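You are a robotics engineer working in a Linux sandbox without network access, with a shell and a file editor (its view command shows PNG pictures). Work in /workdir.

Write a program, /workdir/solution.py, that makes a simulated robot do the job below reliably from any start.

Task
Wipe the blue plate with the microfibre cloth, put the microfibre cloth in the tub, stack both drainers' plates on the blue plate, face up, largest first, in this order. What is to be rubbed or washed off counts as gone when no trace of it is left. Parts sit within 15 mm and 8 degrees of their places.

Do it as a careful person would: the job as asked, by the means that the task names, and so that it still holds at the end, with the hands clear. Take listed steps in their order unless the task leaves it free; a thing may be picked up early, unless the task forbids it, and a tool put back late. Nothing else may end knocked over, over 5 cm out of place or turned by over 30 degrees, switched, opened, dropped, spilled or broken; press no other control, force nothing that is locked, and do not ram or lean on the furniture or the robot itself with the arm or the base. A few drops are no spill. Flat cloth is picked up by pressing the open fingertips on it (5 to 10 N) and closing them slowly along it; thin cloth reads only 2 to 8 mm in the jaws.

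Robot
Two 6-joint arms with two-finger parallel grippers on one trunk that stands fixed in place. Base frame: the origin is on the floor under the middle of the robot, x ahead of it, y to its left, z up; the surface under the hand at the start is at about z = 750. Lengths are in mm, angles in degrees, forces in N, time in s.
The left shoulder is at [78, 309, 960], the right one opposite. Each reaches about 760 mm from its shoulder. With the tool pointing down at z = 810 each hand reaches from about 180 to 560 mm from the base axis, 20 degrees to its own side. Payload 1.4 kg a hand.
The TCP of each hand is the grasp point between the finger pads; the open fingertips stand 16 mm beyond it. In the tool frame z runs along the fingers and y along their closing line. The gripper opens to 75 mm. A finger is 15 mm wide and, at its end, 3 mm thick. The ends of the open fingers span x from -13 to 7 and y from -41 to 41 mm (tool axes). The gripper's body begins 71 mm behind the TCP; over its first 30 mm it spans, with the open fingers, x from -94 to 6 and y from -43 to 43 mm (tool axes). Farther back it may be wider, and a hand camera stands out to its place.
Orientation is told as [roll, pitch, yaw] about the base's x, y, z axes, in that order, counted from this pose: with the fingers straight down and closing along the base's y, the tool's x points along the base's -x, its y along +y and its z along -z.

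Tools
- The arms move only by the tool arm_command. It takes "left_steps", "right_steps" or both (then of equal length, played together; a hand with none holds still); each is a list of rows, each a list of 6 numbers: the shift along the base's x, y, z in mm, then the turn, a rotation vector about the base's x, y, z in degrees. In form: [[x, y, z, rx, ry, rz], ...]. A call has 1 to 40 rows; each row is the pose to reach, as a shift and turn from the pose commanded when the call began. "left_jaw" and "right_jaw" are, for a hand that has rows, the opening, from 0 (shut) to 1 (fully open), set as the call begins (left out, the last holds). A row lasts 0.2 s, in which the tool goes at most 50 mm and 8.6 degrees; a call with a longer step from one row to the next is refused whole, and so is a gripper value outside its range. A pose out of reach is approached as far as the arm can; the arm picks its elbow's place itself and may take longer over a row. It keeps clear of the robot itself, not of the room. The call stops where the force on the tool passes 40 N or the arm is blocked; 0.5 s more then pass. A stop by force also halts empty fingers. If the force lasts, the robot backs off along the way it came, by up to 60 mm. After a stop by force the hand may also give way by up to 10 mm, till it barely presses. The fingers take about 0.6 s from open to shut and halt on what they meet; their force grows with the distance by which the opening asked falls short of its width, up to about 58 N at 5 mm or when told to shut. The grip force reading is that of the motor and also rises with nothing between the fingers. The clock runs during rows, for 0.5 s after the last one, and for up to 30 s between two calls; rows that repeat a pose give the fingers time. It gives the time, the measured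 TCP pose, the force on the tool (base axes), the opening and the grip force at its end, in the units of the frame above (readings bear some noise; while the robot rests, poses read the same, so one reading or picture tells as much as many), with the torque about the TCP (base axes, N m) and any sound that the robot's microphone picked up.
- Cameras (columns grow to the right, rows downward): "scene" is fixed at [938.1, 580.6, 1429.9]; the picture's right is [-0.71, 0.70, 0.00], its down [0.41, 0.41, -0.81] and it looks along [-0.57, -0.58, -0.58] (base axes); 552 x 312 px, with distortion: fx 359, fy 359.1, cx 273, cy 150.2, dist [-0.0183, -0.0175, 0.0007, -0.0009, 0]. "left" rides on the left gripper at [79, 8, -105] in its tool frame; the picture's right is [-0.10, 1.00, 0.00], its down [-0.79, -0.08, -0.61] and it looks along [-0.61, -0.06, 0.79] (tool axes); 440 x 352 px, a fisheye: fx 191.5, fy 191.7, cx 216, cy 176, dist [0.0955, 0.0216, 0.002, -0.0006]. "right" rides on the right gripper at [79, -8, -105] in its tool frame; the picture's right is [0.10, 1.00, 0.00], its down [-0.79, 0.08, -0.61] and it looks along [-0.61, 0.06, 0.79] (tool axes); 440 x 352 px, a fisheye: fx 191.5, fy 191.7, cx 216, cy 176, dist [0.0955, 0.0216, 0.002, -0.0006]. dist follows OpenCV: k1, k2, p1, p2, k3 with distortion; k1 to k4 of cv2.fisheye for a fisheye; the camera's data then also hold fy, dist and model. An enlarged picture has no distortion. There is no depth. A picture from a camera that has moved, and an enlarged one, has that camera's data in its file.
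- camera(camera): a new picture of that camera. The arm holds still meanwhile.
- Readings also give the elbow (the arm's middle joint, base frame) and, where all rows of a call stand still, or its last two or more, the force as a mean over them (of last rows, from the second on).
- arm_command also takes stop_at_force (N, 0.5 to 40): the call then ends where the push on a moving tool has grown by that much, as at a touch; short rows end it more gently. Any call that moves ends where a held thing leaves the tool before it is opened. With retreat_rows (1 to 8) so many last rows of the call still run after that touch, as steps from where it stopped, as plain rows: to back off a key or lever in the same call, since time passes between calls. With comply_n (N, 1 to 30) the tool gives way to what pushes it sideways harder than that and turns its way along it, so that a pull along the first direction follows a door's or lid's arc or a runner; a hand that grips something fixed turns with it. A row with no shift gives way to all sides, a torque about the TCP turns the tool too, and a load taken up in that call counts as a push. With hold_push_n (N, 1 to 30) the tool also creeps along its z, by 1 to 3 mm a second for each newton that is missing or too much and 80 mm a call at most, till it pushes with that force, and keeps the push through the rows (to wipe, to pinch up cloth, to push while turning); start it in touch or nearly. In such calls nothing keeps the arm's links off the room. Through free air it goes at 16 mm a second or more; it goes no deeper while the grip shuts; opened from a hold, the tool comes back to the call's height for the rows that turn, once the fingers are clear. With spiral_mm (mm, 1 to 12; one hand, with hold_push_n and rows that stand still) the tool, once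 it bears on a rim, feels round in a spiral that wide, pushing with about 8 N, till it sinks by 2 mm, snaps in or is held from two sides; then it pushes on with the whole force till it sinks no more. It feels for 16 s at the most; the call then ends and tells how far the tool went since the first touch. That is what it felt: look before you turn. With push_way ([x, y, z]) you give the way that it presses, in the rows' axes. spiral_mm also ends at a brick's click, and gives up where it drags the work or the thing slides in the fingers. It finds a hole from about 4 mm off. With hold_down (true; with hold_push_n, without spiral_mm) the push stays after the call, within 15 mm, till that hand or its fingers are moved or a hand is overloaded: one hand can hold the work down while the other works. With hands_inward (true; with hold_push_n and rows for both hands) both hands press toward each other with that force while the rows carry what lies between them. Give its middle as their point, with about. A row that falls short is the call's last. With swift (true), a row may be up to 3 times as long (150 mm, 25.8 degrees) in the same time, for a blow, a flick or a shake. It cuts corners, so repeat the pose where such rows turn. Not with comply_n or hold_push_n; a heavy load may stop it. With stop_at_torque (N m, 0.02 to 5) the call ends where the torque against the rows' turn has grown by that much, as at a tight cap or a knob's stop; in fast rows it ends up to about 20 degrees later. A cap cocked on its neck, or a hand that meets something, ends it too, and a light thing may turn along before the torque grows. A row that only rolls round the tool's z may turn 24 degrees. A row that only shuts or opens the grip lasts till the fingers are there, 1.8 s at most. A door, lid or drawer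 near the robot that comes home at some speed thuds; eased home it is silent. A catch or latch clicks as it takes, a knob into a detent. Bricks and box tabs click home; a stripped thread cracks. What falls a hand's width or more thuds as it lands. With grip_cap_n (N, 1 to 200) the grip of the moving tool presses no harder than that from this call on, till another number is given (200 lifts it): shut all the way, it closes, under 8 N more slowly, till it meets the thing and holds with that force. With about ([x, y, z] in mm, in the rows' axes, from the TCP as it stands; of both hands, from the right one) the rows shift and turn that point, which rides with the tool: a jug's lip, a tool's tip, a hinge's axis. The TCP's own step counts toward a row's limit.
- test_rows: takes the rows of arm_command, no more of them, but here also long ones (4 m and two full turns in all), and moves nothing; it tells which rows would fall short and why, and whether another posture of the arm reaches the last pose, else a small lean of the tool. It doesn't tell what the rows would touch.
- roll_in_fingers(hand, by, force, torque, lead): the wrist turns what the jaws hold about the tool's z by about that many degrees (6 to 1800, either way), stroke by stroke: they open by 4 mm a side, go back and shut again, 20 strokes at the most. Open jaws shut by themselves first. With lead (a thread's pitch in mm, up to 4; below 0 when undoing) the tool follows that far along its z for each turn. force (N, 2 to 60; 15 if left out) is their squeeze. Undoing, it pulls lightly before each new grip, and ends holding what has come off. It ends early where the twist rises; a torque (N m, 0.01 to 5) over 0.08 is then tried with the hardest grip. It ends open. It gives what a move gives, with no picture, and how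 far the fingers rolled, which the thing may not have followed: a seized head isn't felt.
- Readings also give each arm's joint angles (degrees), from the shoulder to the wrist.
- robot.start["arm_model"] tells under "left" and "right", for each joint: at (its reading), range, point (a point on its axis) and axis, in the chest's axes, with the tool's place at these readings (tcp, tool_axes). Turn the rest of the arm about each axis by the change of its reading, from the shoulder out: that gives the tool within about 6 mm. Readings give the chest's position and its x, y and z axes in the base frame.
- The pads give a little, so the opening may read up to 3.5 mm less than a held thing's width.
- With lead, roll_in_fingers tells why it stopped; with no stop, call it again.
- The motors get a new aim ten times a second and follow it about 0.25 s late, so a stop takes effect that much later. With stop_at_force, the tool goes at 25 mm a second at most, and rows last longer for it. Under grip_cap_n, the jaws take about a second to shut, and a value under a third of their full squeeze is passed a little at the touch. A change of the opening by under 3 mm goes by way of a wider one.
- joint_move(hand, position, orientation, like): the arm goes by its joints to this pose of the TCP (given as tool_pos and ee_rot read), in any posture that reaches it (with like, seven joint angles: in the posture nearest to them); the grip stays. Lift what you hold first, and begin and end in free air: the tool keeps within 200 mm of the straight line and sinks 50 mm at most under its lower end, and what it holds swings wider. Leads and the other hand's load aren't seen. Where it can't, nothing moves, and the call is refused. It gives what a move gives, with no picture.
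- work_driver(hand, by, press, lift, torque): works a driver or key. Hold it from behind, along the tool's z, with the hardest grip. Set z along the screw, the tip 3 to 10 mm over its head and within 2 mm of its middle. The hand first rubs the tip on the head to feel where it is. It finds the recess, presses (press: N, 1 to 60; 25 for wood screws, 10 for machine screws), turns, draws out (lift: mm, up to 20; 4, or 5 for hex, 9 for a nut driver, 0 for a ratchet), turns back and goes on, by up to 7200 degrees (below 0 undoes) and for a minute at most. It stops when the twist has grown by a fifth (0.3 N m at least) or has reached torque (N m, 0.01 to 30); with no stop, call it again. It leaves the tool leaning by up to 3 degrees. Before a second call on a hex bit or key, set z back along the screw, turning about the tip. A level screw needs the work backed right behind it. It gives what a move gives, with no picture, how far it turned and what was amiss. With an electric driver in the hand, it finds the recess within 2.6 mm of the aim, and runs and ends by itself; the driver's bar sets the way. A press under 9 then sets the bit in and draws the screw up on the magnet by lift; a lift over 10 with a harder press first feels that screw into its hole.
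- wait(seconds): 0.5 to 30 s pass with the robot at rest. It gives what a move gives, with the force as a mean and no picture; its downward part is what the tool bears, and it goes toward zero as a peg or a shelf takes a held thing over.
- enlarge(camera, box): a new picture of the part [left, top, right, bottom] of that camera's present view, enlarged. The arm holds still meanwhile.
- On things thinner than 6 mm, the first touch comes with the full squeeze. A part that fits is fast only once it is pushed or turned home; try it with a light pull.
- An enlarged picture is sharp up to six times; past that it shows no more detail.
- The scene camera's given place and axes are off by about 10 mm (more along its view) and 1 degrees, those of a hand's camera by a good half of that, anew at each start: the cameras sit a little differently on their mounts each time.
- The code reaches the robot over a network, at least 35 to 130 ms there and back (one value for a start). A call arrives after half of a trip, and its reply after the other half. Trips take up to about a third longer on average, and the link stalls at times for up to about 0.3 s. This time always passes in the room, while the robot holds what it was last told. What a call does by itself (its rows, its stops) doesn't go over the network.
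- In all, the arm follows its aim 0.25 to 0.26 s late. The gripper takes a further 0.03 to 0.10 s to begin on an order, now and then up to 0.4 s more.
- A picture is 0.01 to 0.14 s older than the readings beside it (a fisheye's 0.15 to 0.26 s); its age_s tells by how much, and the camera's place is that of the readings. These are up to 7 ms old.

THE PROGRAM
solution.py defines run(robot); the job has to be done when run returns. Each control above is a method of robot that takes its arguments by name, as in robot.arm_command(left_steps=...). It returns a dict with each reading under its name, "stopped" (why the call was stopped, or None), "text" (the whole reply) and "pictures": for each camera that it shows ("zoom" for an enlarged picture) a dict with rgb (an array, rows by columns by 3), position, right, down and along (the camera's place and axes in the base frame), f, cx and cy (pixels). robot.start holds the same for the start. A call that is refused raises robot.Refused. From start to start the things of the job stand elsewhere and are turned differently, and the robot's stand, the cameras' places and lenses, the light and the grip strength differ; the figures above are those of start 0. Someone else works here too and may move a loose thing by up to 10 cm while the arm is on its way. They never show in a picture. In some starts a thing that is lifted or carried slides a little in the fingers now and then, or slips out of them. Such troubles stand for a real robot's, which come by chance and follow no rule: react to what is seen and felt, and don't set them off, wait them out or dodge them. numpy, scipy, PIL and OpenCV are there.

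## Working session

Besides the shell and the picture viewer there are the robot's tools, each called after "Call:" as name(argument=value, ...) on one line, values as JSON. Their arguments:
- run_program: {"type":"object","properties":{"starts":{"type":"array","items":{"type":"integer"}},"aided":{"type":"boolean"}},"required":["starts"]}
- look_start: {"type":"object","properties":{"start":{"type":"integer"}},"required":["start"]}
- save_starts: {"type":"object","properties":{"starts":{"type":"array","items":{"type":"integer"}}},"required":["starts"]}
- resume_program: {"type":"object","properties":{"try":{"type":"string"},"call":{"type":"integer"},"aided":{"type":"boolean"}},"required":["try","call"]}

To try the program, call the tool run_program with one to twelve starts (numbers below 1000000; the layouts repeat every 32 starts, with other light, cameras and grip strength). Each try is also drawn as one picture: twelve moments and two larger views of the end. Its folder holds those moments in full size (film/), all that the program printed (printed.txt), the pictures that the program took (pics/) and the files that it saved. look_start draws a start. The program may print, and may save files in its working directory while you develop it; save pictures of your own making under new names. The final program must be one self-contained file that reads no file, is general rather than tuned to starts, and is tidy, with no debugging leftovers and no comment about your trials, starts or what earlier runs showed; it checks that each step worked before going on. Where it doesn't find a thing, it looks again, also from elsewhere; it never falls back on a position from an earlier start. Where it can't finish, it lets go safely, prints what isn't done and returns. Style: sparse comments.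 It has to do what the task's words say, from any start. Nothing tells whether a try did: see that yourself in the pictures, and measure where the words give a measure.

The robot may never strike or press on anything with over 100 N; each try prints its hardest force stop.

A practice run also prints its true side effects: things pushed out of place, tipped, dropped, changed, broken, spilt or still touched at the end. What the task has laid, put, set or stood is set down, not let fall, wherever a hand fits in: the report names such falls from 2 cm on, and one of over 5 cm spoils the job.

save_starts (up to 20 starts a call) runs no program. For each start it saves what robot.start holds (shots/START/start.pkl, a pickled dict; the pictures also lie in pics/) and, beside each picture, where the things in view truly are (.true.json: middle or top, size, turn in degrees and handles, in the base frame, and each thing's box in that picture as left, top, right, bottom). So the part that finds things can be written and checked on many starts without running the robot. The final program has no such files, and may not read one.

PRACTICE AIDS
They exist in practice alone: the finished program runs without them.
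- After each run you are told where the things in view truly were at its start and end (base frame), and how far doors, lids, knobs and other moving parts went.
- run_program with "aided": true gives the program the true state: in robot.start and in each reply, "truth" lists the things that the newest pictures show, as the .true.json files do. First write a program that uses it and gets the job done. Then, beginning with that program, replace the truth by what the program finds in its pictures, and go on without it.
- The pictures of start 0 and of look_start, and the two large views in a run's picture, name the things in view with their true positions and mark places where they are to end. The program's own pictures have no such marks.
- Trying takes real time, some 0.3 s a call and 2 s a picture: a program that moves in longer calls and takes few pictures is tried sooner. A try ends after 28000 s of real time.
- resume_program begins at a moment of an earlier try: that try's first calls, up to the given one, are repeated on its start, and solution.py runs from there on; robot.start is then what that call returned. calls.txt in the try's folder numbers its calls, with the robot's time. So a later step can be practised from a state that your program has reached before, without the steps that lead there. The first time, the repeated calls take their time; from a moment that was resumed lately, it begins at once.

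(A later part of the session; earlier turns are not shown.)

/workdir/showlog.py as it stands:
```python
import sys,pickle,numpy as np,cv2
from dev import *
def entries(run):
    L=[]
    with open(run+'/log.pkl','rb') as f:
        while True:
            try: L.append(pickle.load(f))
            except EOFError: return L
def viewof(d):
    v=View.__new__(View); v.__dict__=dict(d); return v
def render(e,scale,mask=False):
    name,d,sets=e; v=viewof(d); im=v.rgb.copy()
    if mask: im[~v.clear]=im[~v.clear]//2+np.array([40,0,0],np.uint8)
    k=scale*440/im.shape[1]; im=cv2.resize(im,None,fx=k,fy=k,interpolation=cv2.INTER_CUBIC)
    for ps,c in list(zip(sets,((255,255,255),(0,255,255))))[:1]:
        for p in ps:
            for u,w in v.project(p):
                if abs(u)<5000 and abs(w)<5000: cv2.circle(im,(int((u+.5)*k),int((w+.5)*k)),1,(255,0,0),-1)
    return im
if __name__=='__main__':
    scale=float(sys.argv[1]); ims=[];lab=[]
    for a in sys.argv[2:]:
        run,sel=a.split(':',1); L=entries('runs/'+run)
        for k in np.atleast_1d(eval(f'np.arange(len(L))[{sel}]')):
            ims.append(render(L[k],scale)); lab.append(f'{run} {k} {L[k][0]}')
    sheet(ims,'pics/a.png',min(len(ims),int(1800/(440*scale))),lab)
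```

Call:
run_program(starts=[3,4,5,6,7,8,10,12,13,15], aided=true)

```text
start 3: the program ran to its end; ended at 373 s after 251 calls; force stops 0; side effects: none; picture: runs/017_start3/film.png
truly, at the start (base frame, mm): microfibre cloth middle [627.0, -271.0, 768.0], its own corners [[519.0, -240.0, 763.0], [626.0, -273.0, 753.0], [676.0, -312.0, 753.0], [629.0, -274.0, 791.0]], 31% lying open; blue plate middle [490.0, -40.0, 765.0], turned -90.0 degrees; cloth tub top [635.0, 200.0, 754.0], turned -90.0 degrees; enamel plate middle [418.0, 370.0, 848.0], turned -65.0 degrees; enamel plate middle [410.0, -445.0, 848.0], turned 103.0 degrees; snack plate middle [419.0, 318.0, 833.0], turned -65.0 degrees; snack plate middle [419.0, 274.0, 833.0], turned -65.0 degrees; snack plate middle [421.0, -394.0, 833.0], turned 103.0 degrees; cake plate middle [419.0, 222.0, 819.0], turned -65.0 degrees; cake plate middle [432.0, -344.0, 819.0], turned 103.0 degrees; sambal dish middle [419.0, 172.0, 803.0], turned -65.0 degrees; sambal dish middle [442.0, -295.0, 803.0], turned 103.0 degrees; checked towel middle [394.0, -648.0, 777.0], its own corners [[384.0, -630.0, 751.0], [414.0, -743.0, 773.0], [366.0, -654.0, 800.0], [414.0, -518.0, 751.0]], 17% lying open; plate drainer middle [419.0, 266.0, 828.0], turned -90.0 degrees; plate drainer middle [432.0, -343.0, 828.0], turned 78.0 degrees
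truly, at the end (base frame, mm): microfibre cloth middle [627.0, -271.0, 768.0], its own corners [[520.0, -241.0, 768.0], [626.0, -273.0, 753.0], [676.0, -313.0, 752.0], [629.0, -274.0, 792.0]], 31% lying open; blue plate middle [490.0, -40.0, 765.0], turned -90.0 degrees; cloth tub top [635.0, 200.0, 754.0], turned -90.0 degrees; enamel plate middle [495.0, -43.0, 772.0], turned -44.0 degrees; enamel plate middle [493.0, -44.0, 778.0], turned 58.0 degrees; snack plate middle [490.0, -37.0, 789.0], turned -47.0 degrees; snack plate middle [487.0, -36.0, 795.0], turned -46.0 degrees; snack plate middle [493.0, -39.0, 783.0], turned 54.0 degrees; cake plate middle [494.0, -45.0, 799.0], turned -40.0 degrees; cake plate middle [491.0, -44.0, 805.0], turned 51.0 degrees; sambal dish middle [490.0, -38.0, 817.0], turned -43.0 degrees; sambal dish middle [488.0, -36.0, 811.0], turned 47.0 degrees; plate drainer middle [424.0, 267.0, 828.0], turned -89.0 degrees; plate drainer middle [441.0, -335.0, 828.0], turned 75.0 degrees; tub middle [635.0, 200.0, 772.0], turned -90.0 degrees
Setback: test: it left the hand
Setback: test: it left the hand
Setback: test: it left the hand
Setback: test: it left the hand
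Done.

start 4: the program ran to its end; ended at 421 s after 290 calls; force stops 0; side effects: none; picture: runs/017_start4/film.png
truly, at the start (base frame, mm): microfibre cloth middle [627.0, -271.0, 767.0], its own corners [[518.0, -238.0, 756.0], [626.0, -274.0, 753.0], [676.0, -313.0, 753.0], [629.0, -275.0, 791.0]], 31% lying open; blue plate middle [490.0, -40.0, 765.0], turned -90.0 degrees; cloth tub top [635.0, 200.0, 754.0], turned -90.0 degrees; enamel plate middle [412.0, 367.0, 848.0], turned -63.0 degrees; enamel plate middle [413.0, -459.0, 848.0], turned 112.0 degrees; snack plate middle [414.0, 315.0, 833.0], turned -63.0 degrees; snack plate middle [415.0, 271.0, 833.0], turned -63.0 degrees; snack plate middle [416.0, -407.0, 833.0], turned 112.0 degrees; cake plate middle [417.0, 220.0, 819.0], turned -63.0 degrees; cake plate middle [419.0, -356.0, 819.0], turned 112.0 degrees; sambal dish middle [419.0, 170.0, 803.0], turned -63.0 degrees; sambal dish middle [421.0, -306.0, 803.0], turned 112.0 degrees; checked towel middle [394.0, -648.0, 777.0], its own corners [[384.0, -630.0, 751.0], [414.0, -743.0, 773.0], [366.0, -654.0, 800.0], [413.0, -518.0, 751.0]], 17% lying open; plate drainer middle [416.0, 264.0, 828.0], turned -88.0 degrees; plate drainer middle [419.0, -355.0, 828.0], turned 87.0 degrees
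truly, at the end (base frame, mm): microfibre cloth middle [627.0, -271.0, 767.0], its own corners [[518.0, -238.0, 756.0], [626.0, -274.0, 753.0], [676.0, -313.0, 753.0], [629.0, -275.0, 791.0]], 31% lying open; blue plate middle [490.0, -40.0, 765.0], turned -90.0 degrees; cloth tub top [635.0, 200.0, 754.0], turned -90.0 degrees; enamel plate middle [486.0, -38.0, 772.0], turned -40.0 degrees; enamel plate middle [488.0, -38.0, 778.0], turned 51.0 degrees; snack plate middle [488.0, -36.0, 789.0], turned -43.0 degrees; snack plate middle [488.0, -38.0, 794.0], turned -41.0 degrees; snack plate middle [492.0, -37.0, 782.0], turned 56.0 degrees; cake plate middle [487.0, -39.0, 798.0], turned -38.0 degrees; cake plate middle [484.0, -41.0, 805.0], turned 41.0 degrees; sambal dish middle [423.0, 163.0, 795.0], turned -73.0 degrees; sambal dish middle [491.0, -40.0, 811.0], turned 51.0 degrees; plate drainer middle [423.0, 265.0, 828.0], turned -89.0 degrees; plate drainer middle [420.0, -357.0, 828.0], turned 86.0 degrees; tub middle [635.0, 200.0, 772.0], turned -90.0 degrees
Setback: test: it left the hand
Setback: the enamel plate slipped out of the fingers
Setback: test: it left the hand
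Setback: the snack plate slipped out of the fingers
Setback: test: it left the hand
Setback: the cake plate slipped out of the fingers
Setback: test: it left the hand
Setback: the sambal dish slipped out of the fingers
Setback: the sambal dish was not gripped
Setback: the sambal dish was not gripped
Setback: the sambal dish was not gripped
Setback: the sambal dish was not gripped
Setback: the sambal dish was not gripped
Not done: stack the sambal dish

start 5: the program ran to its end; ended at 331 s after 238 calls; force stops 0; side effects: none; picture: runs/017_start5/film.png
truly, at the start (base frame, mm): microfibre cloth middle [627.0, -271.0, 767.0], its own corners [[518.0, -238.0, 756.0], [626.0, -274.0, 753.0], [676.0, -313.0, 753.0], [629.0, -275.0, 791.0]], 31% lying open; blue plate middle [490.0, -40.0, 765.0], turned -90.0 degrees; cloth tub top [635.0, 200.0, 754.0], turned -90.0 degrees; enamel plate middle [446.0, 364.0, 848.0], turned -66.0 degrees; enamel plate middle [400.0, -441.0, 848.0], turned 105.0 degrees; snack plate middle [445.0, 312.0, 833.0], turned -66.0 degrees; snack plate middle [444.0, 268.0, 833.0], turned -66.0 degrees; snack plate middle [409.0, -390.0, 833.0], turned 105.0 degrees; cake plate middle [443.0, 217.0, 819.0], turned -66.0 degrees; cake plate middle [418.0, -339.0, 819.0], turned 105.0 degrees; sambal dish middle [442.0, 167.0, 803.0], turned -67.0 degrees; sambal dish middle [426.0, -290.0, 803.0], turned 105.0 degrees; plate drainer middle [444.0, 261.0, 828.0], turned -91.0 degrees; plate drainer middle [418.0, -339.0, 828.0], turned 80.0 degrees
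truly, at the end (base frame, mm): microfibre cloth middle [627.0, -271.0, 768.0], its own corners [[521.0, -242.0, 769.0], [626.0, -274.0, 753.0], [676.0, -313.0, 752.0], [629.0, -274.0, 792.0]], 31% lying open; blue plate middle [490.0, -40.0, 765.0], turned -90.0 degrees; cloth tub top [635.0, 200.0, 754.0], turned -90.0 degrees; enamel plate middle [495.0, -43.0, 772.0], turned -42.0 degrees; enamel plate middle [495.0, -42.0, 778.0], turned 56.0 degrees; snack plate middle [493.0, -37.0, 789.0], turned -41.0 degrees; snack plate middle [493.0, -40.0, 795.0], turned -50.0 degrees; snack plate middle [496.0, -38.0, 782.0], turned 56.0 degrees; cake plate middle [492.0, -44.0, 799.0], turned -36.0 degrees; cake plate middle [427.0, -329.0, 812.0], turned 86.0 degrees; sambal dish middle [433.0, 178.0, 803.0], turned -69.0 degrees; sambal dish middle [444.0, -291.0, 803.0], turned 97.0 degrees; plate drainer middle [427.0, -337.0, 828.0], turned 69.0 degrees; plate drainer middle [438.0, 271.0, 828.0], turned -94.0 degrees; tub middle [635.0, 200.0, 772.0], turned -90.0 degrees
Setback: test: it left the hand
Setback: the enamel plate slipped out of the fingers
Setback: test: it left the hand
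Setback: test: it left the hand
Setback: the snack plate slipped out of the fingers
Setback: test: it left the hand
Setback: the cake plate slipped out of the fingers
Setback: the cake plate was not gripped
Setback: the cake plate was not gripped
Setback: the cake plate was not gripped
Setback: the cake plate was not gripped
Setback: the cake plate was not gripped
Not done: stack the cake plate, stack the sambal dish, stack the sambal dish

start 6: the program ran to its end; ended at 322 s after 223 calls; force stops 0; side effects: none; picture: runs/017_start6/film.png
truly, at the start (base frame, mm): microfibre cloth middle [627.0, -271.0, 768.0], its own corners [[521.0, -242.0, 770.0], [626.0, -273.0, 753.0], [676.0, -312.0, 753.0], [629.0, -274.0, 792.0]], 31% lying open; blue plate middle [490.0, -40.0, 765.0], turned -90.0 degrees; cloth tub top [635.0, 200.0, 754.0], turned -90.0 degrees; enamel plate middle [425.0, 369.0, 848.0], turned -67.0 degrees; enamel plate middle [444.0, -441.0, 848.0], turned 106.0 degrees; snack plate middle [424.0, 317.0, 833.0], turned -67.0 degrees; snack plate middle [422.0, 273.0, 833.0], turned -67.0 degrees; snack plate middle [452.0, -390.0, 833.0], turned 106.0 degrees; cake plate middle [421.0, 222.0, 819.0], turned -67.0 degrees; cake plate middle [460.0, -339.0, 819.0], turned 106.0 degrees; sambal dish middle [419.0, 172.0, 803.0], turned -67.0 degrees; sambal dish middle [467.0, -290.0, 803.0], turned 106.0 degrees; checked towel middle [394.0, -648.0, 777.0], its own corners [[384.0, -630.0, 751.0], [414.0, -743.0, 773.0], [366.0, -654.0, 800.0], [414.0, -518.0, 751.0]], 17% lying open; plate drainer middle [422.0, 266.0, 828.0], turned -92.0 degrees; plate drainer middle [460.0, -339.0, 828.0], turned 82.0 degrees
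truly, at the end (base frame, mm): microfibre cloth middle [627.0, -271.0, 768.0], its own corners [[521.0, -242.0, 771.0], [626.0, -273.0, 753.0], [676.0, -313.0, 752.0], [629.0, -274.0, 792.0]], 31% lying open; blue plate middle [490.0, -40.0, 765.0], turned -90.0 degrees; cloth tub top [635.0, 200.0, 754.0], turned -90.0 degrees; enamel plate middle [496.0, -42.0, 772.0], turned -39.0 degrees; enamel plate middle [495.0, -40.0, 778.0], turned 56.0 degrees; snack plate middle [487.0, -35.0, 789.0], turned -41.0 degrees; snack plate middle [489.0, -38.0, 795.0], turned -40.0 degrees; snack plate middle [489.0, -38.0, 783.0], turned 57.0 degrees; cake plate middle [494.0, -44.0, 799.0], turned -34.0 degrees; cake plate middle [491.0, -45.0, 805.0], turned 49.0 degrees; sambal dish middle [491.0, -49.0, 817.0], turned -40.0 degrees; sambal dish middle [488.0, -45.0, 811.0], turned 48.0 degrees; plate drainer middle [423.0, 268.0, 828.0], turned -91.0 degrees; plate drainer middle [461.0, -342.0, 828.0], turned 80.0 degrees; tub middle [635.0, 200.0, 772.0], turned -90.0 degrees
Done.

start 7: the program ran to its end; ended at 325 s after 225 calls; force stops 0; side effects: none; picture: runs/017_start7/film.png
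truly, at the start (base frame, mm): microfibre cloth middle [627.0, -271.0, 767.0], its own corners [[519.0, -238.0, 756.0], [626.0, -273.0, 753.0], [676.0, -313.0, 753.0], [629.0, -275.0, 791.0]], 31% lying open; blue plate middle [490.0, -40.0, 765.0], turned -90.0 degrees; cloth tub top [635.0, 200.0, 754.0], turned -90.0 degrees; enamel plate middle [429.0, 368.0, 848.0], turned -67.0 degrees; enamel plate middle [405.0, -444.0, 848.0], turned 117.0 degrees; snack plate middle [428.0, 317.0, 833.0], turned -67.0 degrees; snack plate middle [426.0, 273.0, 833.0], turned -67.0 degrees; snack plate middle [402.0, -392.0, 833.0], turned 117.0 degrees; cake plate middle [424.0, 221.0, 819.0], turned -67.0 degrees; cake plate middle [400.0, -341.0, 819.0], turned 117.0 degrees; sambal dish middle [422.0, 171.0, 803.0], turned -67.0 degrees; sambal dish middle [398.0, -291.0, 803.0], turned 117.0 degrees; checked towel middle [394.0, -648.0, 777.0], its own corners [[384.0, -630.0, 751.0], [414.0, -743.0, 773.0], [366.0, -654.0, 800.0], [414.0, -518.0, 751.0]], 17% lying open; plate drainer middle [400.0, -340.0, 828.0], turned 93.0 degrees; plate drainer middle [426.0, 265.0, 828.0], turned -92.0 degrees
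truly, at the end (base frame, mm): microfibre cloth middle [627.0, -271.0, 767.0], its own corners [[519.0, -238.0, 756.0], [626.0, -273.0, 753.0], [676.0, -313.0, 753.0], [629.0, -275.0, 791.0]], 31% lying open; blue plate middle [490.0, -40.0, 765.0], turned -90.0 degrees; cloth tub top [635.0, 200.0, 754.0], turned -90.0 degrees; enamel plate middle [487.0, -41.0, 772.0], turned -44.0 degrees; enamel plate middle [486.0, -39.0, 778.0], turned 57.0 degrees; snack plate middle [480.0, -38.0, 788.0], turned -45.0 degrees; snack plate middle [481.0, -40.0, 794.0], turned -45.0 degrees; snack plate middle [483.0, -40.0, 782.0], turned 59.0 degrees; cake plate middle [482.0, -42.0, 798.0], turned -41.0 degrees; cake plate middle [480.0, -40.0, 805.0], turned 56.0 degrees; sambal dish middle [485.0, -37.0, 817.0], turned -43.0 degrees; sambal dish middle [488.0, -39.0, 811.0], turned 49.0 degrees; plate drainer middle [425.0, 270.0, 828.0], turned -92.0 degrees; plate drainer middle [401.0, -342.0, 828.0], turned 92.0 degrees; tub middle [635.0, 200.0, 772.0], turned -90.0 degrees
Done.

start 8: the program ran to its end; ended at 97 s after 69 calls; force stops 1, the hardest at 40 N; side effects: none; picture: runs/017_start8/film.png
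truly, at the start (base frame, mm): microfibre cloth middle [627.0, -271.0, 767.0], its own corners [[518.0, -238.0, 756.0], [626.0, -274.0, 753.0], [676.0, -313.0, 753.0], [629.0, -275.0, 791.0]], 31% lying open; blue plate middle [490.0, -40.0, 765.0], turned -90.0 degrees; cloth tub top [635.0, 200.0, 754.0], turned -90.0 degrees; enamel plate middle [440.0, 363.0, 848.0], turned -65.0 degrees; enamel plate middle [384.0, -459.0, 848.0], turned 109.0 degrees; snack plate middle [440.0, 311.0, 833.0], turned -65.0 degrees; snack plate middle [440.0, 267.0, 833.0], turned -65.0 degrees; snack plate middle [389.0, -407.0, 833.0], turned 109.0 degrees; cake plate middle [440.0, 216.0, 819.0], turned -65.0 degrees; cake plate middle [395.0, -356.0, 819.0], turned 109.0 degrees; sambal dish middle [440.0, 166.0, 803.0], turned -65.0 degrees; sambal dish middle [400.0, -306.0, 803.0], turned 109.0 degrees; plate drainer middle [440.0, 259.0, 828.0], turned -90.0 degrees; plate drainer middle [395.0, -356.0, 828.0], turned 84.0 degrees
truly, at the end (base frame, mm): microfibre cloth middle [627.0, -271.0, 767.0], its own corners [[518.0, -238.0, 756.0], [626.0, -274.0, 753.0], [676.0, -313.0, 753.0], [629.0, -275.0, 791.0]], 31% lying open; blue plate middle [490.0, -40.0, 765.0], turned -90.0 degrees; cloth tub top [635.0, 200.0, 754.0], turned -90.0 degrees; enamel plate middle [493.0, -40.0, 772.0], turned -44.0 degrees; enamel plate middle [477.0, -570.0, 765.0], turned -172.0 degrees; snack plate middle [440.0, 311.0, 833.0], turned -65.0 degrees; snack plate middle [440.0, 267.0, 833.0], turned -65.0 degrees; snack plate middle [396.0, -408.0, 834.0], turned 119.0 degrees; cake plate middle [440.0, 216.0, 819.0], turned -65.0 degrees; cake plate middle [395.0, -356.0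, 819.0], turned 109.0 degrees; sambal dish middle [440.0, 166.0, 803.0], turned -65.0 degrees; sambal dish middle [401.0, -307.0, 803.0], turned 109.0 degrees; plate drainer middle [395.0, -356.0, 828.0], turned 84.0 degrees; plate drainer middle [440.0, 259.0, 828.0], turned -90.0 degrees; tub middle [635.0, 200.0, 772.0], turned -90.0 degrees
Setback: test: never
Setback: test: never
Setback: test: never
Setback: test: never
Setback: test: never
Setback: test: never
Setback: test: never
Not done: stack the enamel plate, stack the snack plate, stack the snack plate, stack the snack plate, stack the cake plate, stack the cake plate, stack the sambal dish, stack the sambal dish

start 10: the program ran to its end; ended at 144 s after 83 calls; force stops 0; side effects: none; picture: runs/017_start10/film.png
truly, at the start (base frame, mm): microfibre cloth middle [627.0, -271.0, 767.0], its own corners [[518.0, -238.0, 756.0], [626.0, -274.0, 753.0], [676.0, -313.0, 753.0], [629.0, -275.0, 791.0]], 31% lying open; blue plate middle [490.0, -40.0, 765.0], turned -90.0 degrees; cloth tub top [635.0, 200.0, 754.0], turned -90.0 degrees; enamel plate middle [421.0, 361.0, 848.0], turned -76.0 degrees; enamel plate middle [449.0, -444.0, 848.0], turned 115.0 degrees; snack plate middle [411.0, 310.0, 833.0], turned -76.0 degrees; snack plate middle [403.0, 267.0, 833.0], turned -76.0 degrees; snack plate middle [449.0, -392.0, 833.0], turned 115.0 degrees; cake plate middle [394.0, 216.0, 819.0], turned -76.0 degrees; cake plate middle [449.0, -341.0, 819.0], turned 115.0 degrees; sambal dish middle [385.0, 167.0, 803.0], turned -76.0 degrees; sambal dish middle [449.0, -291.0, 803.0], turned 115.0 degrees; checked towel middle [394.0, -648.0, 777.0], its own corners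 [[384.0, -630.0, 751.0], [414.0, -743.0, 773.0], [366.0, -654.0, 800.0], [413.0, -518.0, 751.0]], 17% lying open; plate drainer middle [402.0, 259.0, 828.0], turned -101.0 degrees; plate drainer middle [449.0, -340.0, 828.0], turned 90.0 degrees
truly, at the end (base frame, mm): microfibre cloth middle [630.0, 216.0, 781.0], its own corners [[565.0, 204.0, 757.0], [625.0, 226.0, 811.0], [680.0, 207.0, 773.0], [598.0, 264.0, 760.0]], 22% lying open; blue plate middle [490.0, -40.0, 765.0], turned -90.0 degrees; cloth tub top [635.0, 200.0, 754.0], turned -90.0 degrees; enamel plate middle [421.0, 361.0, 848.0], turned -76.0 degrees; enamel plate middle [449.0, -444.0, 848.0], turned 115.0 degrees; snack plate middle [411.0, 310.0, 833.0], turned -76.0 degrees; snack plate middle [403.0, 267.0, 833.0], turned -76.0 degrees; snack plate middle [449.0, -392.0, 833.0], turned 115.0 degrees; cake plate middle [394.0, 216.0, 819.0], turned -76.0 degrees; cake plate middle [449.0, -341.0, 819.0], turned 115.0 degrees; sambal dish middle [385.0, 167.0, 803.0], turned -76.0 degrees; sambal dish middle [449.0, -291.0, 803.0], turned 115.0 degrees; plate drainer middle [402.0, 259.0, 828.0], turned -101.0 degrees; plate drainer middle [449.0, -340.0, 828.0], turned 90.0 degrees; tub middle [635.0, 200.0, 772.0], turned -90.0 degrees
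Setback: test: it left the hand
Setback: the cloth is not in the hand
Done.

start 12: the program ran to its end; ended at 117 s after 72 calls; force stops 0; side effects: none; picture: runs/017_start12/film.png
truly, at the start (base frame, mm): microfibre cloth middle [577.0, -221.0, 767.0], its own corners [[468.0, -188.0, 756.0], [576.0, -224.0, 753.0], [626.0, -263.0, 753.0], [579.0, -225.0, 791.0]], 31% lying open; blue plate middle [440.0, 10.0, 765.0], turned -90.0 degrees; cloth tub top [585.0, 250.0, 754.0], turned -90.0 degrees; enamel plate middle [388.0, 419.0, 848.0], turned -63.0 degrees; enamel plate middle [358.0, -397.0, 848.0], turned 108.0 degrees; snack plate middle [390.0, 368.0, 833.0], turned -63.0 degrees; snack plate middle [392.0, 324.0, 833.0], turned -63.0 degrees; snack plate middle [364.0, -346.0, 833.0], turned 108.0 degrees; cake plate middle [394.0, 272.0, 819.0], turned -63.0 degrees; cake plate middle [370.0, -295.0, 819.0], turned 108.0 degrees; sambal dish middle [397.0, 222.0, 803.0], turned -63.0 degrees; sambal dish middle [376.0, -245.0, 803.0], turned 108.0 degrees; plate drainer middle [392.0, 316.0, 828.0], turned -88.0 degrees; plate drainer middle [370.0, -294.0, 828.0], turned 83.0 degrees; tub middle [585.0, 250.0, 772.0], turned -90.0 degrees
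truly, at the end (base frame, mm): microfibre cloth middle [587.0, 254.0, 776.0], its own corners [[540.0, 193.0, 757.0], [579.0, 254.0, 785.0], [615.0, 168.0, 762.0], [590.0, 259.0, 817.0]], 24% lying open; blue plate middle [440.0, 10.0, 765.0], turned -90.0 degrees; cloth tub top [585.0, 250.0, 754.0], turned -90.0 degrees; enamel plate middle [388.0, 419.0, 848.0], turned -63.0 degrees; enamel plate middle [358.0, -397.0, 848.0], turned 108.0 degrees; snack plate middle [390.0, 368.0, 833.0], turned -63.0 degrees; snack plate middle [392.0, 324.0, 833.0], turned -63.0 degrees; snack plate middle [364.0, -346.0, 833.0], turned 108.0 degrees; cake plate middle [394.0, 272.0, 819.0], turned -63.0 degrees; cake plate middle [370.0, -295.0, 819.0], turned 108.0 degrees; sambal dish middle [397.0, 222.0, 803.0], turned -63.0 degrees; sambal dish middle [376.0, -245.0, 803.0], turned 108.0 degrees; plate drainer middle [392.0, 316.0, 828.0], turned -88.0 degrees; plate drainer middle [370.0, -294.0, 828.0], turned 83.0 degrees; tub middle [585.0, 250.0, 772.0], turned -90.0 degrees; hanging loop middle [596.0, 165.0, 760.0]
Done.

start 13: the program ran to its end; ended at 147 s after 85 calls; force stops 0; side effects: none; picture: runs/017_start13/film.png
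truly, at the start (base frame, mm): microfibre cloth middle [577.0, -221.0, 767.0], its own corners [[468.0, -188.0, 756.0], [576.0, -224.0, 753.0], [626.0, -263.0, 753.0], [579.0, -225.0, 791.0]], 31% lying open; blue plate middle [440.0, 10.0, 765.0], turned -90.0 degrees; cloth tub top [585.0, 250.0, 754.0], turned -90.0 degrees; enamel plate middle [390.0, 413.0, 848.0], turned -65.0 degrees; enamel plate middle [388.0, -397.0, 848.0], turned 118.0 degrees; snack plate middle [390.0, 361.0, 833.0], turned -65.0 degrees; snack plate middle [390.0, 317.0, 833.0], turned -65.0 degrees; snack plate middle [384.0, -346.0, 833.0], turned 118.0 degrees; cake plate middle [390.0, 266.0, 819.0], turned -65.0 degrees; cake plate middle [381.0, -294.0, 819.0], turned 118.0 degrees; sambal dish middle [390.0, 216.0, 803.0], turned -65.0 degrees; sambal dish middle [378.0, -245.0, 803.0], turned 118.0 degrees; plate drainer middle [381.0, -294.0, 828.0], turned 94.0 degrees; plate drainer middle [390.0, 309.0, 828.0], turned -90.0 degrees; tub middle [585.0, 250.0, 772.0], turned -90.0 degrees
truly, at the end (base frame, mm): microfibre cloth middle [588.0, 253.0, 781.0], its own corners [[535.0, 233.0, 758.0], [596.0, 261.0, 799.0], [658.0, 247.0, 778.0], [577.0, 237.0, 756.0]], 21% lying open; blue plate middle [440.0, 10.0, 765.0], turned -90.0 degrees; cloth tub top [585.0, 250.0, 754.0], turned -90.0 degrees; enamel plate middle [390.0, 413.0, 848.0], turned -65.0 degrees; enamel plate middle [388.0, -397.0, 848.0], turned 118.0 degrees; snack plate middle [390.0, 361.0, 833.0], turned -65.0 degrees; snack plate middle [390.0, 317.0, 833.0], turned -65.0 degrees; snack plate middle [384.0, -346.0, 833.0], turned 118.0 degrees; cake plate middle [390.0, 266.0, 819.0], turned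 -65.0 degrees; cake plate middle [381.0, -294.0, 819.0], turned 118.0 degrees; sambal dish middle [390.0, 216.0, 803.0], turned -65.0 degrees; sambal dish middle [378.0, -245.0, 803.0], turned 118.0 degrees; plate drainer middle [390.0, 309.0, 828.0], turned -90.0 degrees; plate drainer middle [381.0, -294.0, 828.0], turned 94.0 degrees; tub middle [585.0, 250.0, 772.0], turned -90.0 degrees; checked towel middle [344.0, -598.0, 777.0], its own corners [[334.0, -580.0, 751.0], [364.0, -693.0, 773.0], [316.0, -604.0, 800.0], [363.0, -468.0, 751.0]], 17% lying open
Setback: test: it left the hand
Setback: the cloth is not in the hand
Done.

start 15: the program ran to its end; ended at 43 s after 31 calls; force stops 0; side effects: none; picture: runs/017_start15/film.png
truly, at the start (base frame, mm): microfibre cloth middle [627.0, -171.0, 767.0], its own corners [[518.0, -138.0, 756.0], [626.0, -174.0, 753.0], [676.0, -213.0, 753.0], [629.0, -175.0, 791.0]], 31% lying open; blue plate middle [490.0, 60.0, 765.0], turned -90.0 degrees; cloth tub top [635.0, 300.0, 754.0], turned -90.0 degrees; enamel plate middle [417.0, 461.0, 848.0], turned -70.0 degrees; enamel plate middle [402.0, -347.0, 848.0], turned 120.0 degrees; snack plate middle [413.0, 409.0, 833.0], turned -70.0 degrees; snack plate middle [410.0, 366.0, 833.0], turned -70.0 degrees; snack plate middle [397.0, -296.0, 833.0], turned 120.0 degrees; cake plate middle [406.0, 314.0, 819.0], turned -70.0 degrees; cake plate middle [392.0, -244.0, 819.0], turned 120.0 degrees; sambal dish middle [402.0, 264.0, 803.0], turned -70.0 degrees; sambal dish middle [388.0, -194.0, 803.0], turned 120.0 degrees; plate drainer middle [392.0, -244.0, 828.0], turned 95.0 degrees; plate drainer middle [409.0, 358.0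, 828.0], turned -94.0 degrees; tub middle [635.0, 300.0, 772.0], turned -90.0 degrees
truly, at the end (base frame, mm): microfibre cloth middle [637.0, -162.0, 769.0], its own corners [[551.0, -105.0, 753.0], [637.0, -151.0, 778.0], [593.0, -214.0, 753.0], [635.0, -167.0, 812.0]], 36% lying open; blue plate middle [490.0, 60.0, 765.0], turned -90.0 degrees; cloth tub top [635.0, 300.0, 754.0], turned -90.0 degrees; enamel plate middle [417.0, 461.0, 848.0], turned -70.0 degrees; enamel plate middle [402.0, -347.0, 848.0], turned 120.0 degrees; snack plate middle [413.0, 409.0, 833.0], turned -70.0 degrees; snack plate middle [410.0, 366.0, 833.0], turned -70.0 degrees; snack plate middle [397.0, -296.0, 833.0], turned 120.0 degrees; cake plate middle [406.0, 314.0, 819.0], turned -70.0 degrees; cake plate middle [392.0, -244.0, 819.0], turned 120.0 degrees; sambal dish middle [402.0, 264.0, 803.0], turned -70.0 degrees; sambal dish middle [388.0, -194.0, 803.0], turned 120.0 degrees; plate drainer middle [392.0, -244.0, 828.0], turned 95.0 degrees; plate drainer middle [409.0, 358.0, 828.0], turned -94.0 degrees; hanging loop middle [581.0, -201.0, 754.0]; checked towel middle [394.0, -548.0, 777.0], its own corners [[384.0, -530.0, 751.0], [414.0, -643.0, 773.0], [366.0, -554.0, 800.0], [413.0, -418.0, 751.0]], 17% lying open
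Setback: test: never
Setback: test: never
Setback: test: never
Setback: test: never
Setback: test: never
Setback: test: never
Setback: test: never
Not done: wipe the blue plate, put the cloth in the tub
```

```bash
cd /workdir; echo == 8; sed -n '/> let_go/,$p' runs/017_start8/trace.txt | tail -12 | cut -c1-230; echo == 4; sed -n '/FAULT lift 8/,$p' runs/017_start4/trace.txt | grep -v -E "withdraw|!!" | head -24 | cut -c1-170; echo == 5;  sed -n '/FAULT lift 6/,$p' runs/017_start5/trace.txt | grep -v -E "withdraw|!!" | head -24 | cut -c1-170
```

```text
== 8
  78.7 c60    < approach (35, np.float64(18.5))
  80.2 c61   r n4   [417. -91. 936.] lag [ -1.   2. -14.] op 3.6 F [-2. -3.  1.] T:ename [ -2.  -9. 896.] tilt 19 
  80.2 c61   !! place Trouble('test: never')
  80.2 c61  > withdraw
  82.2 c62   r n7   [ 395. -102.  996.] lag [ 1. -2. 14.] op 3.6 F [-2.  0. -5.] T:ename [-25. -18. 953.] tilt 20 
  82.2 c62  > let_go
  86.8 c63   r n20   [ 335. -536. 1142.] lag [ -4.  -3. -16.] op 3.6 F [-2.  5. -8.] T:ename [-103. -475. 1067.] tilt 63 
  91.3 c64   r n20   [ 369. -473. 1011.] lag [  2.  -3. -71.] op 3.8 F [-9. -3. 31.] T:ename [ -92. -411.  936.] tilt 65 
  92.3 c65   r n3 jaw22  [ 374. -482.  963.] lag [-5.  9. 48.] op 22.0 F [ 1. -1.  0.] T:ename [ -88. -422.  933.] tilt 55 stopped in row 2 (right hand): the force on the tool passed its limit at 40 N (the readings are from after 
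  92.3 c65  > withdraw
  94.3 c66   r n7   [ 363. -480. 1047.] lag [ 2. -3. -0.] op 23.9 F [-7.  4. -6.] T:ename [  3.   0. 772.] tilt 0 
  96.8 c67  r n9   [ 281. -251. 1018.] lag [-1.  1.  2.] op 23.9 F [ 3. -2.  3.] T:ename [  3.   0. 772.] tilt 0 
== 4
 328.2 c229  FAULT lift 8 3
 329.4 c230  l n3   [400. 185. 884.] lag [ 4.  1. 11.] op 2.7 F [ 0. -2. -2.] T:samba [-66. 224. 832.] tilt 69 
 330.4 c231  l n2 jaw14  [400. 185. 886.] lag [-1.  0. -1.] op 13.6 F [-0. -1. -2.] T:samba [-65. 207. 796.] tilt 56 
 331.6 c232  l n3 jaw0  [401. 185. 886.] lag [-0. -0. -0.] op 0.0 F [ 1. -0. -3.] T:samba [-65. 207. 796.] tilt 56 
 333.6 c233  l n7   [400. 184. 972.] lag [-3. -3. -1.] op 0.0 F [-4.  3. -4.] T:samba [-65. 207. 796.] tilt 56 
 333.6 c233 > place left
 333.6 c233 > pick left
 335.1 c234  l n4 jaw22  [391. 103. 943.] lag [ 1. -1. -9.] op 22.0 F [-4.  4. -2.] T:samba [-65. 207. 796.] tilt 56 
 335.1 c235  fit#91 pick 0.78 [0.8] x [-1.4  0.1 -0.2 -0.1 -0.2  0.1 -0.1 -0.1 -0.1] 
 336.9 c236  l n5   [397. 178. 884.] lag [-1.  5.  2.] op 22.0 F [ 2. -2.  0.] T:samba [-65. 207. 796.] tilt 56 
 336.9 c237  fit#92 pick 0.74 [0.8] x [ 0.3  0.   0.3  0.2  0.5 -0.3  0.1  0.2  0. ] 
 338.4 c238  l n3   [400. 187. 876.] lag [-1.  0. -4.] op 22.0 F [ 4. -2.  1.] T:samba [-65. 207. 796.] tilt 56 
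 339.2 c239  l n1   [399. 188. 872.] lag [-0. -1.  1.] op 22.0 F [-3. -1.  1.] T:samba [-65. 207. 796.] tilt 56 
 340.4 c240  l n3   [404. 187. 854.] lag [-2. -0. -3.] op 22.0 F [ 0. -0.  2.] T:samba [-65. 207. 796.] tilt 56 
 341.2 c241  l n1   [402. 187. 850.] lag [ 1. -1.  0.] op 22.0 F [ 0. -1.  2.] T:samba [-65. 207. 796.] tilt 56 
 347.5 c242  l n4 jaw0  [400. 188. 850.] lag [ 2. -0.  1.] op 9.5 F [-1.  0.  3.] T:samba [-67. 203. 796.] tilt 54 
 348.9 c243  l n3 jaw22  [402. 187. 850.] lag [-1.  0.  0.] op 21.6 F [-0. -0.  2.] T:samba [-67. 203. 796.] tilt 55 
 350.9 c244  l n7   [394. 188. 921.] lag [ 3. -1. 14.] op 21.6 F [ 0. -0. -2.] T:samba [  1.   0. 811.] tilt 0 
 350.9 c244 > pick left
 352.1 c245  l n3 jaw22  [390. 127. 939.] lag [-1.  0. -9.] op 21.6 F [-4.  3. -2.] T:samba [-67. 203. 796.] tilt 55 
 352.1 c246  fit#93 pick 0.88 [0.9] x [-0.5 -0.1 -0.  -0.  -0.1  0.3 -0.  -0.1  0. ] 
 354.0 c247  l n5   [396. 189. 884.] lag [ 0.  1. -1.] op 21.6 F [ 2. -1.  3.] T:samba [-67. 203. 796.] tilt 55 
 354.0 c248  fit#94 pick 0.87 [0.9] x [ 0.7  0.5  0.1 -0.   0.2 -0.8 -0.   0.1 -0. ] 
 355.5 c249  l n3   [399. 189. 876.] lag [-0.  1. -5.] op 21.6 F [-0. -2.  2.] T:samba [-67. 203. 796.] tilt 55 
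== 5
 236.6 c174  FAULT lift 6 2
 237.7 c175  r n3   [ 404. -352.  909.] lag [ 5. -3. 16.] op 3.2 F [ 0.  3. -4.] T:cake  [ -80. -306.  843.] tilt 68 
 238.9 c176  r n2 jaw14  [ 404. -353.  913.] lag [-0.  1. -4.] op 13.9 F [ 2.  2. -3.] T:cake  [ -75. -291.  812.] tilt 60 
 240.2 c177  r n3 jaw0  [ 405. -354.  913.] lag [-0.  1. -0.] op 0.0 F [-1.  0. -2.] T:cake  [ -75. -291.  812.] tilt 60 
 242.2 c178  r n7   [ 403. -353. 1001.] lag [-3.  1. -3.] op 0.0 F [-6.  1. -5.] T:cake  [ -75. -291.  812.] tilt 60 
 242.2 c178 > place right
 242.2 c178 > pick right
 243.6 c179  r n4 jaw22  [ 406. -280.  967.] lag [ 1.  3. -2.] op 22.0 F [10. -1.  3.] T:cake  [ -75. -291.  812.] tilt 60 
 243.6 c180  fit#70 pick 0.64 [0.5 0.7] x [ 0.6 -0.2 -0.7  0.5  0.2 -0.5  0.2  0.1 -0.4] 
 243.6 c180  fit#71 pick 0.77 [0.8 0.8] x [ 0.3 -0.2 -0.   0.1 -0.   0.1  0.  -0.  -0. ] WIDE
 245.8 c181  r n5   [ 403. -345.  919.] lag [-1. -2. -7.] op 22.0 F [0. 0. 2.] T:cake  [ -75. -291.  812.] tilt 60 
 245.8 c182  fit#72 pick 0.78 [0.8 0.8] x [ 0.2  0.2  0.  -0.1 -0.  -0.1 -0.1 -0.   0. ] 
 247.2 c183  r n3   [ 404. -350.  898.] lag [-1.  0.  0.] op 22.0 F [0. 1. 2.] T:cake  [ -75. -291.  812.] tilt 60 
 248.1 c184  r n1   [ 401. -349.  896.] lag [1. 0. 3.] op 22.0 F [-2.  1. -1.] T:cake  [ -75. -291.  812.] tilt 60 
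 248.9 c185  r n1   [ 401. -349.  896.] lag [ 2. -0.  3.] op 22.0 F [-4.  2. -1.] T:cake  [ -75. -291.  812.] tilt 60 
 249.7 c186  r n1   [ 401. -349.  896.] lag [ 2. -0.  2.] op 22.0 F [-6.  2. -2.] T:cake  [ -75. -291.  812.] tilt 60 
 250.8 c187  r n3   [ 411. -350.  882.] lag [-4.  3. -9.] op 22.0 F [ 1. -0.  2.] T:cake  [ -75. -291.  812.] tilt 60 
 251.8 c188  r n2   [ 408. -347.  872.] lag [-0. -0.  2.] op 22.0 F [-5.  2.  1.] T:cake  [ -75. -291.  812.] tilt 60 
 257.9 c189  r n4 jaw0  [ 408. -349.  872.] lag [-0.  2.  0.] op 11.6 F [-1. -1.  2.] T:cake  [ -73. -291.  812.] tilt 59 
 259.3 c190  r n3 jaw22  [ 408. -349.  872.] lag [0. 0. 0.] op 21.5 F [-1. -0.  1.] T:cake  [ -72. -290.  812.] tilt 60 
 261.3 c191  r n7   [ 400. -347.  945.] lag [ 3. -4. 12.] op 21.5 F [ 0. -0. -3.] T:cake  [  2.  -4. 799.] tilt 0 
 261.3 c191 > pick right
 262.4 c192  r n3 jaw22  [ 405. -295.  958.] lag [-3.  1. -6.] op 21.5 F [ 6. -2.  1.] T:cake  [ -72. -290.  812.] tilt 60 
 262.4 c193  fit#73 pick 0.78 [0.8 0.8] x [-0.  -0.2 -0.4  0.3  0.2 -0.   0.1  0.1 -0.3] 
```

```bash
cd /workdir; python3 showlog.py 1.35 "017_start4:[91,92,94]" "017_start5:[71,72,73]"
```

```text
(no output)
```

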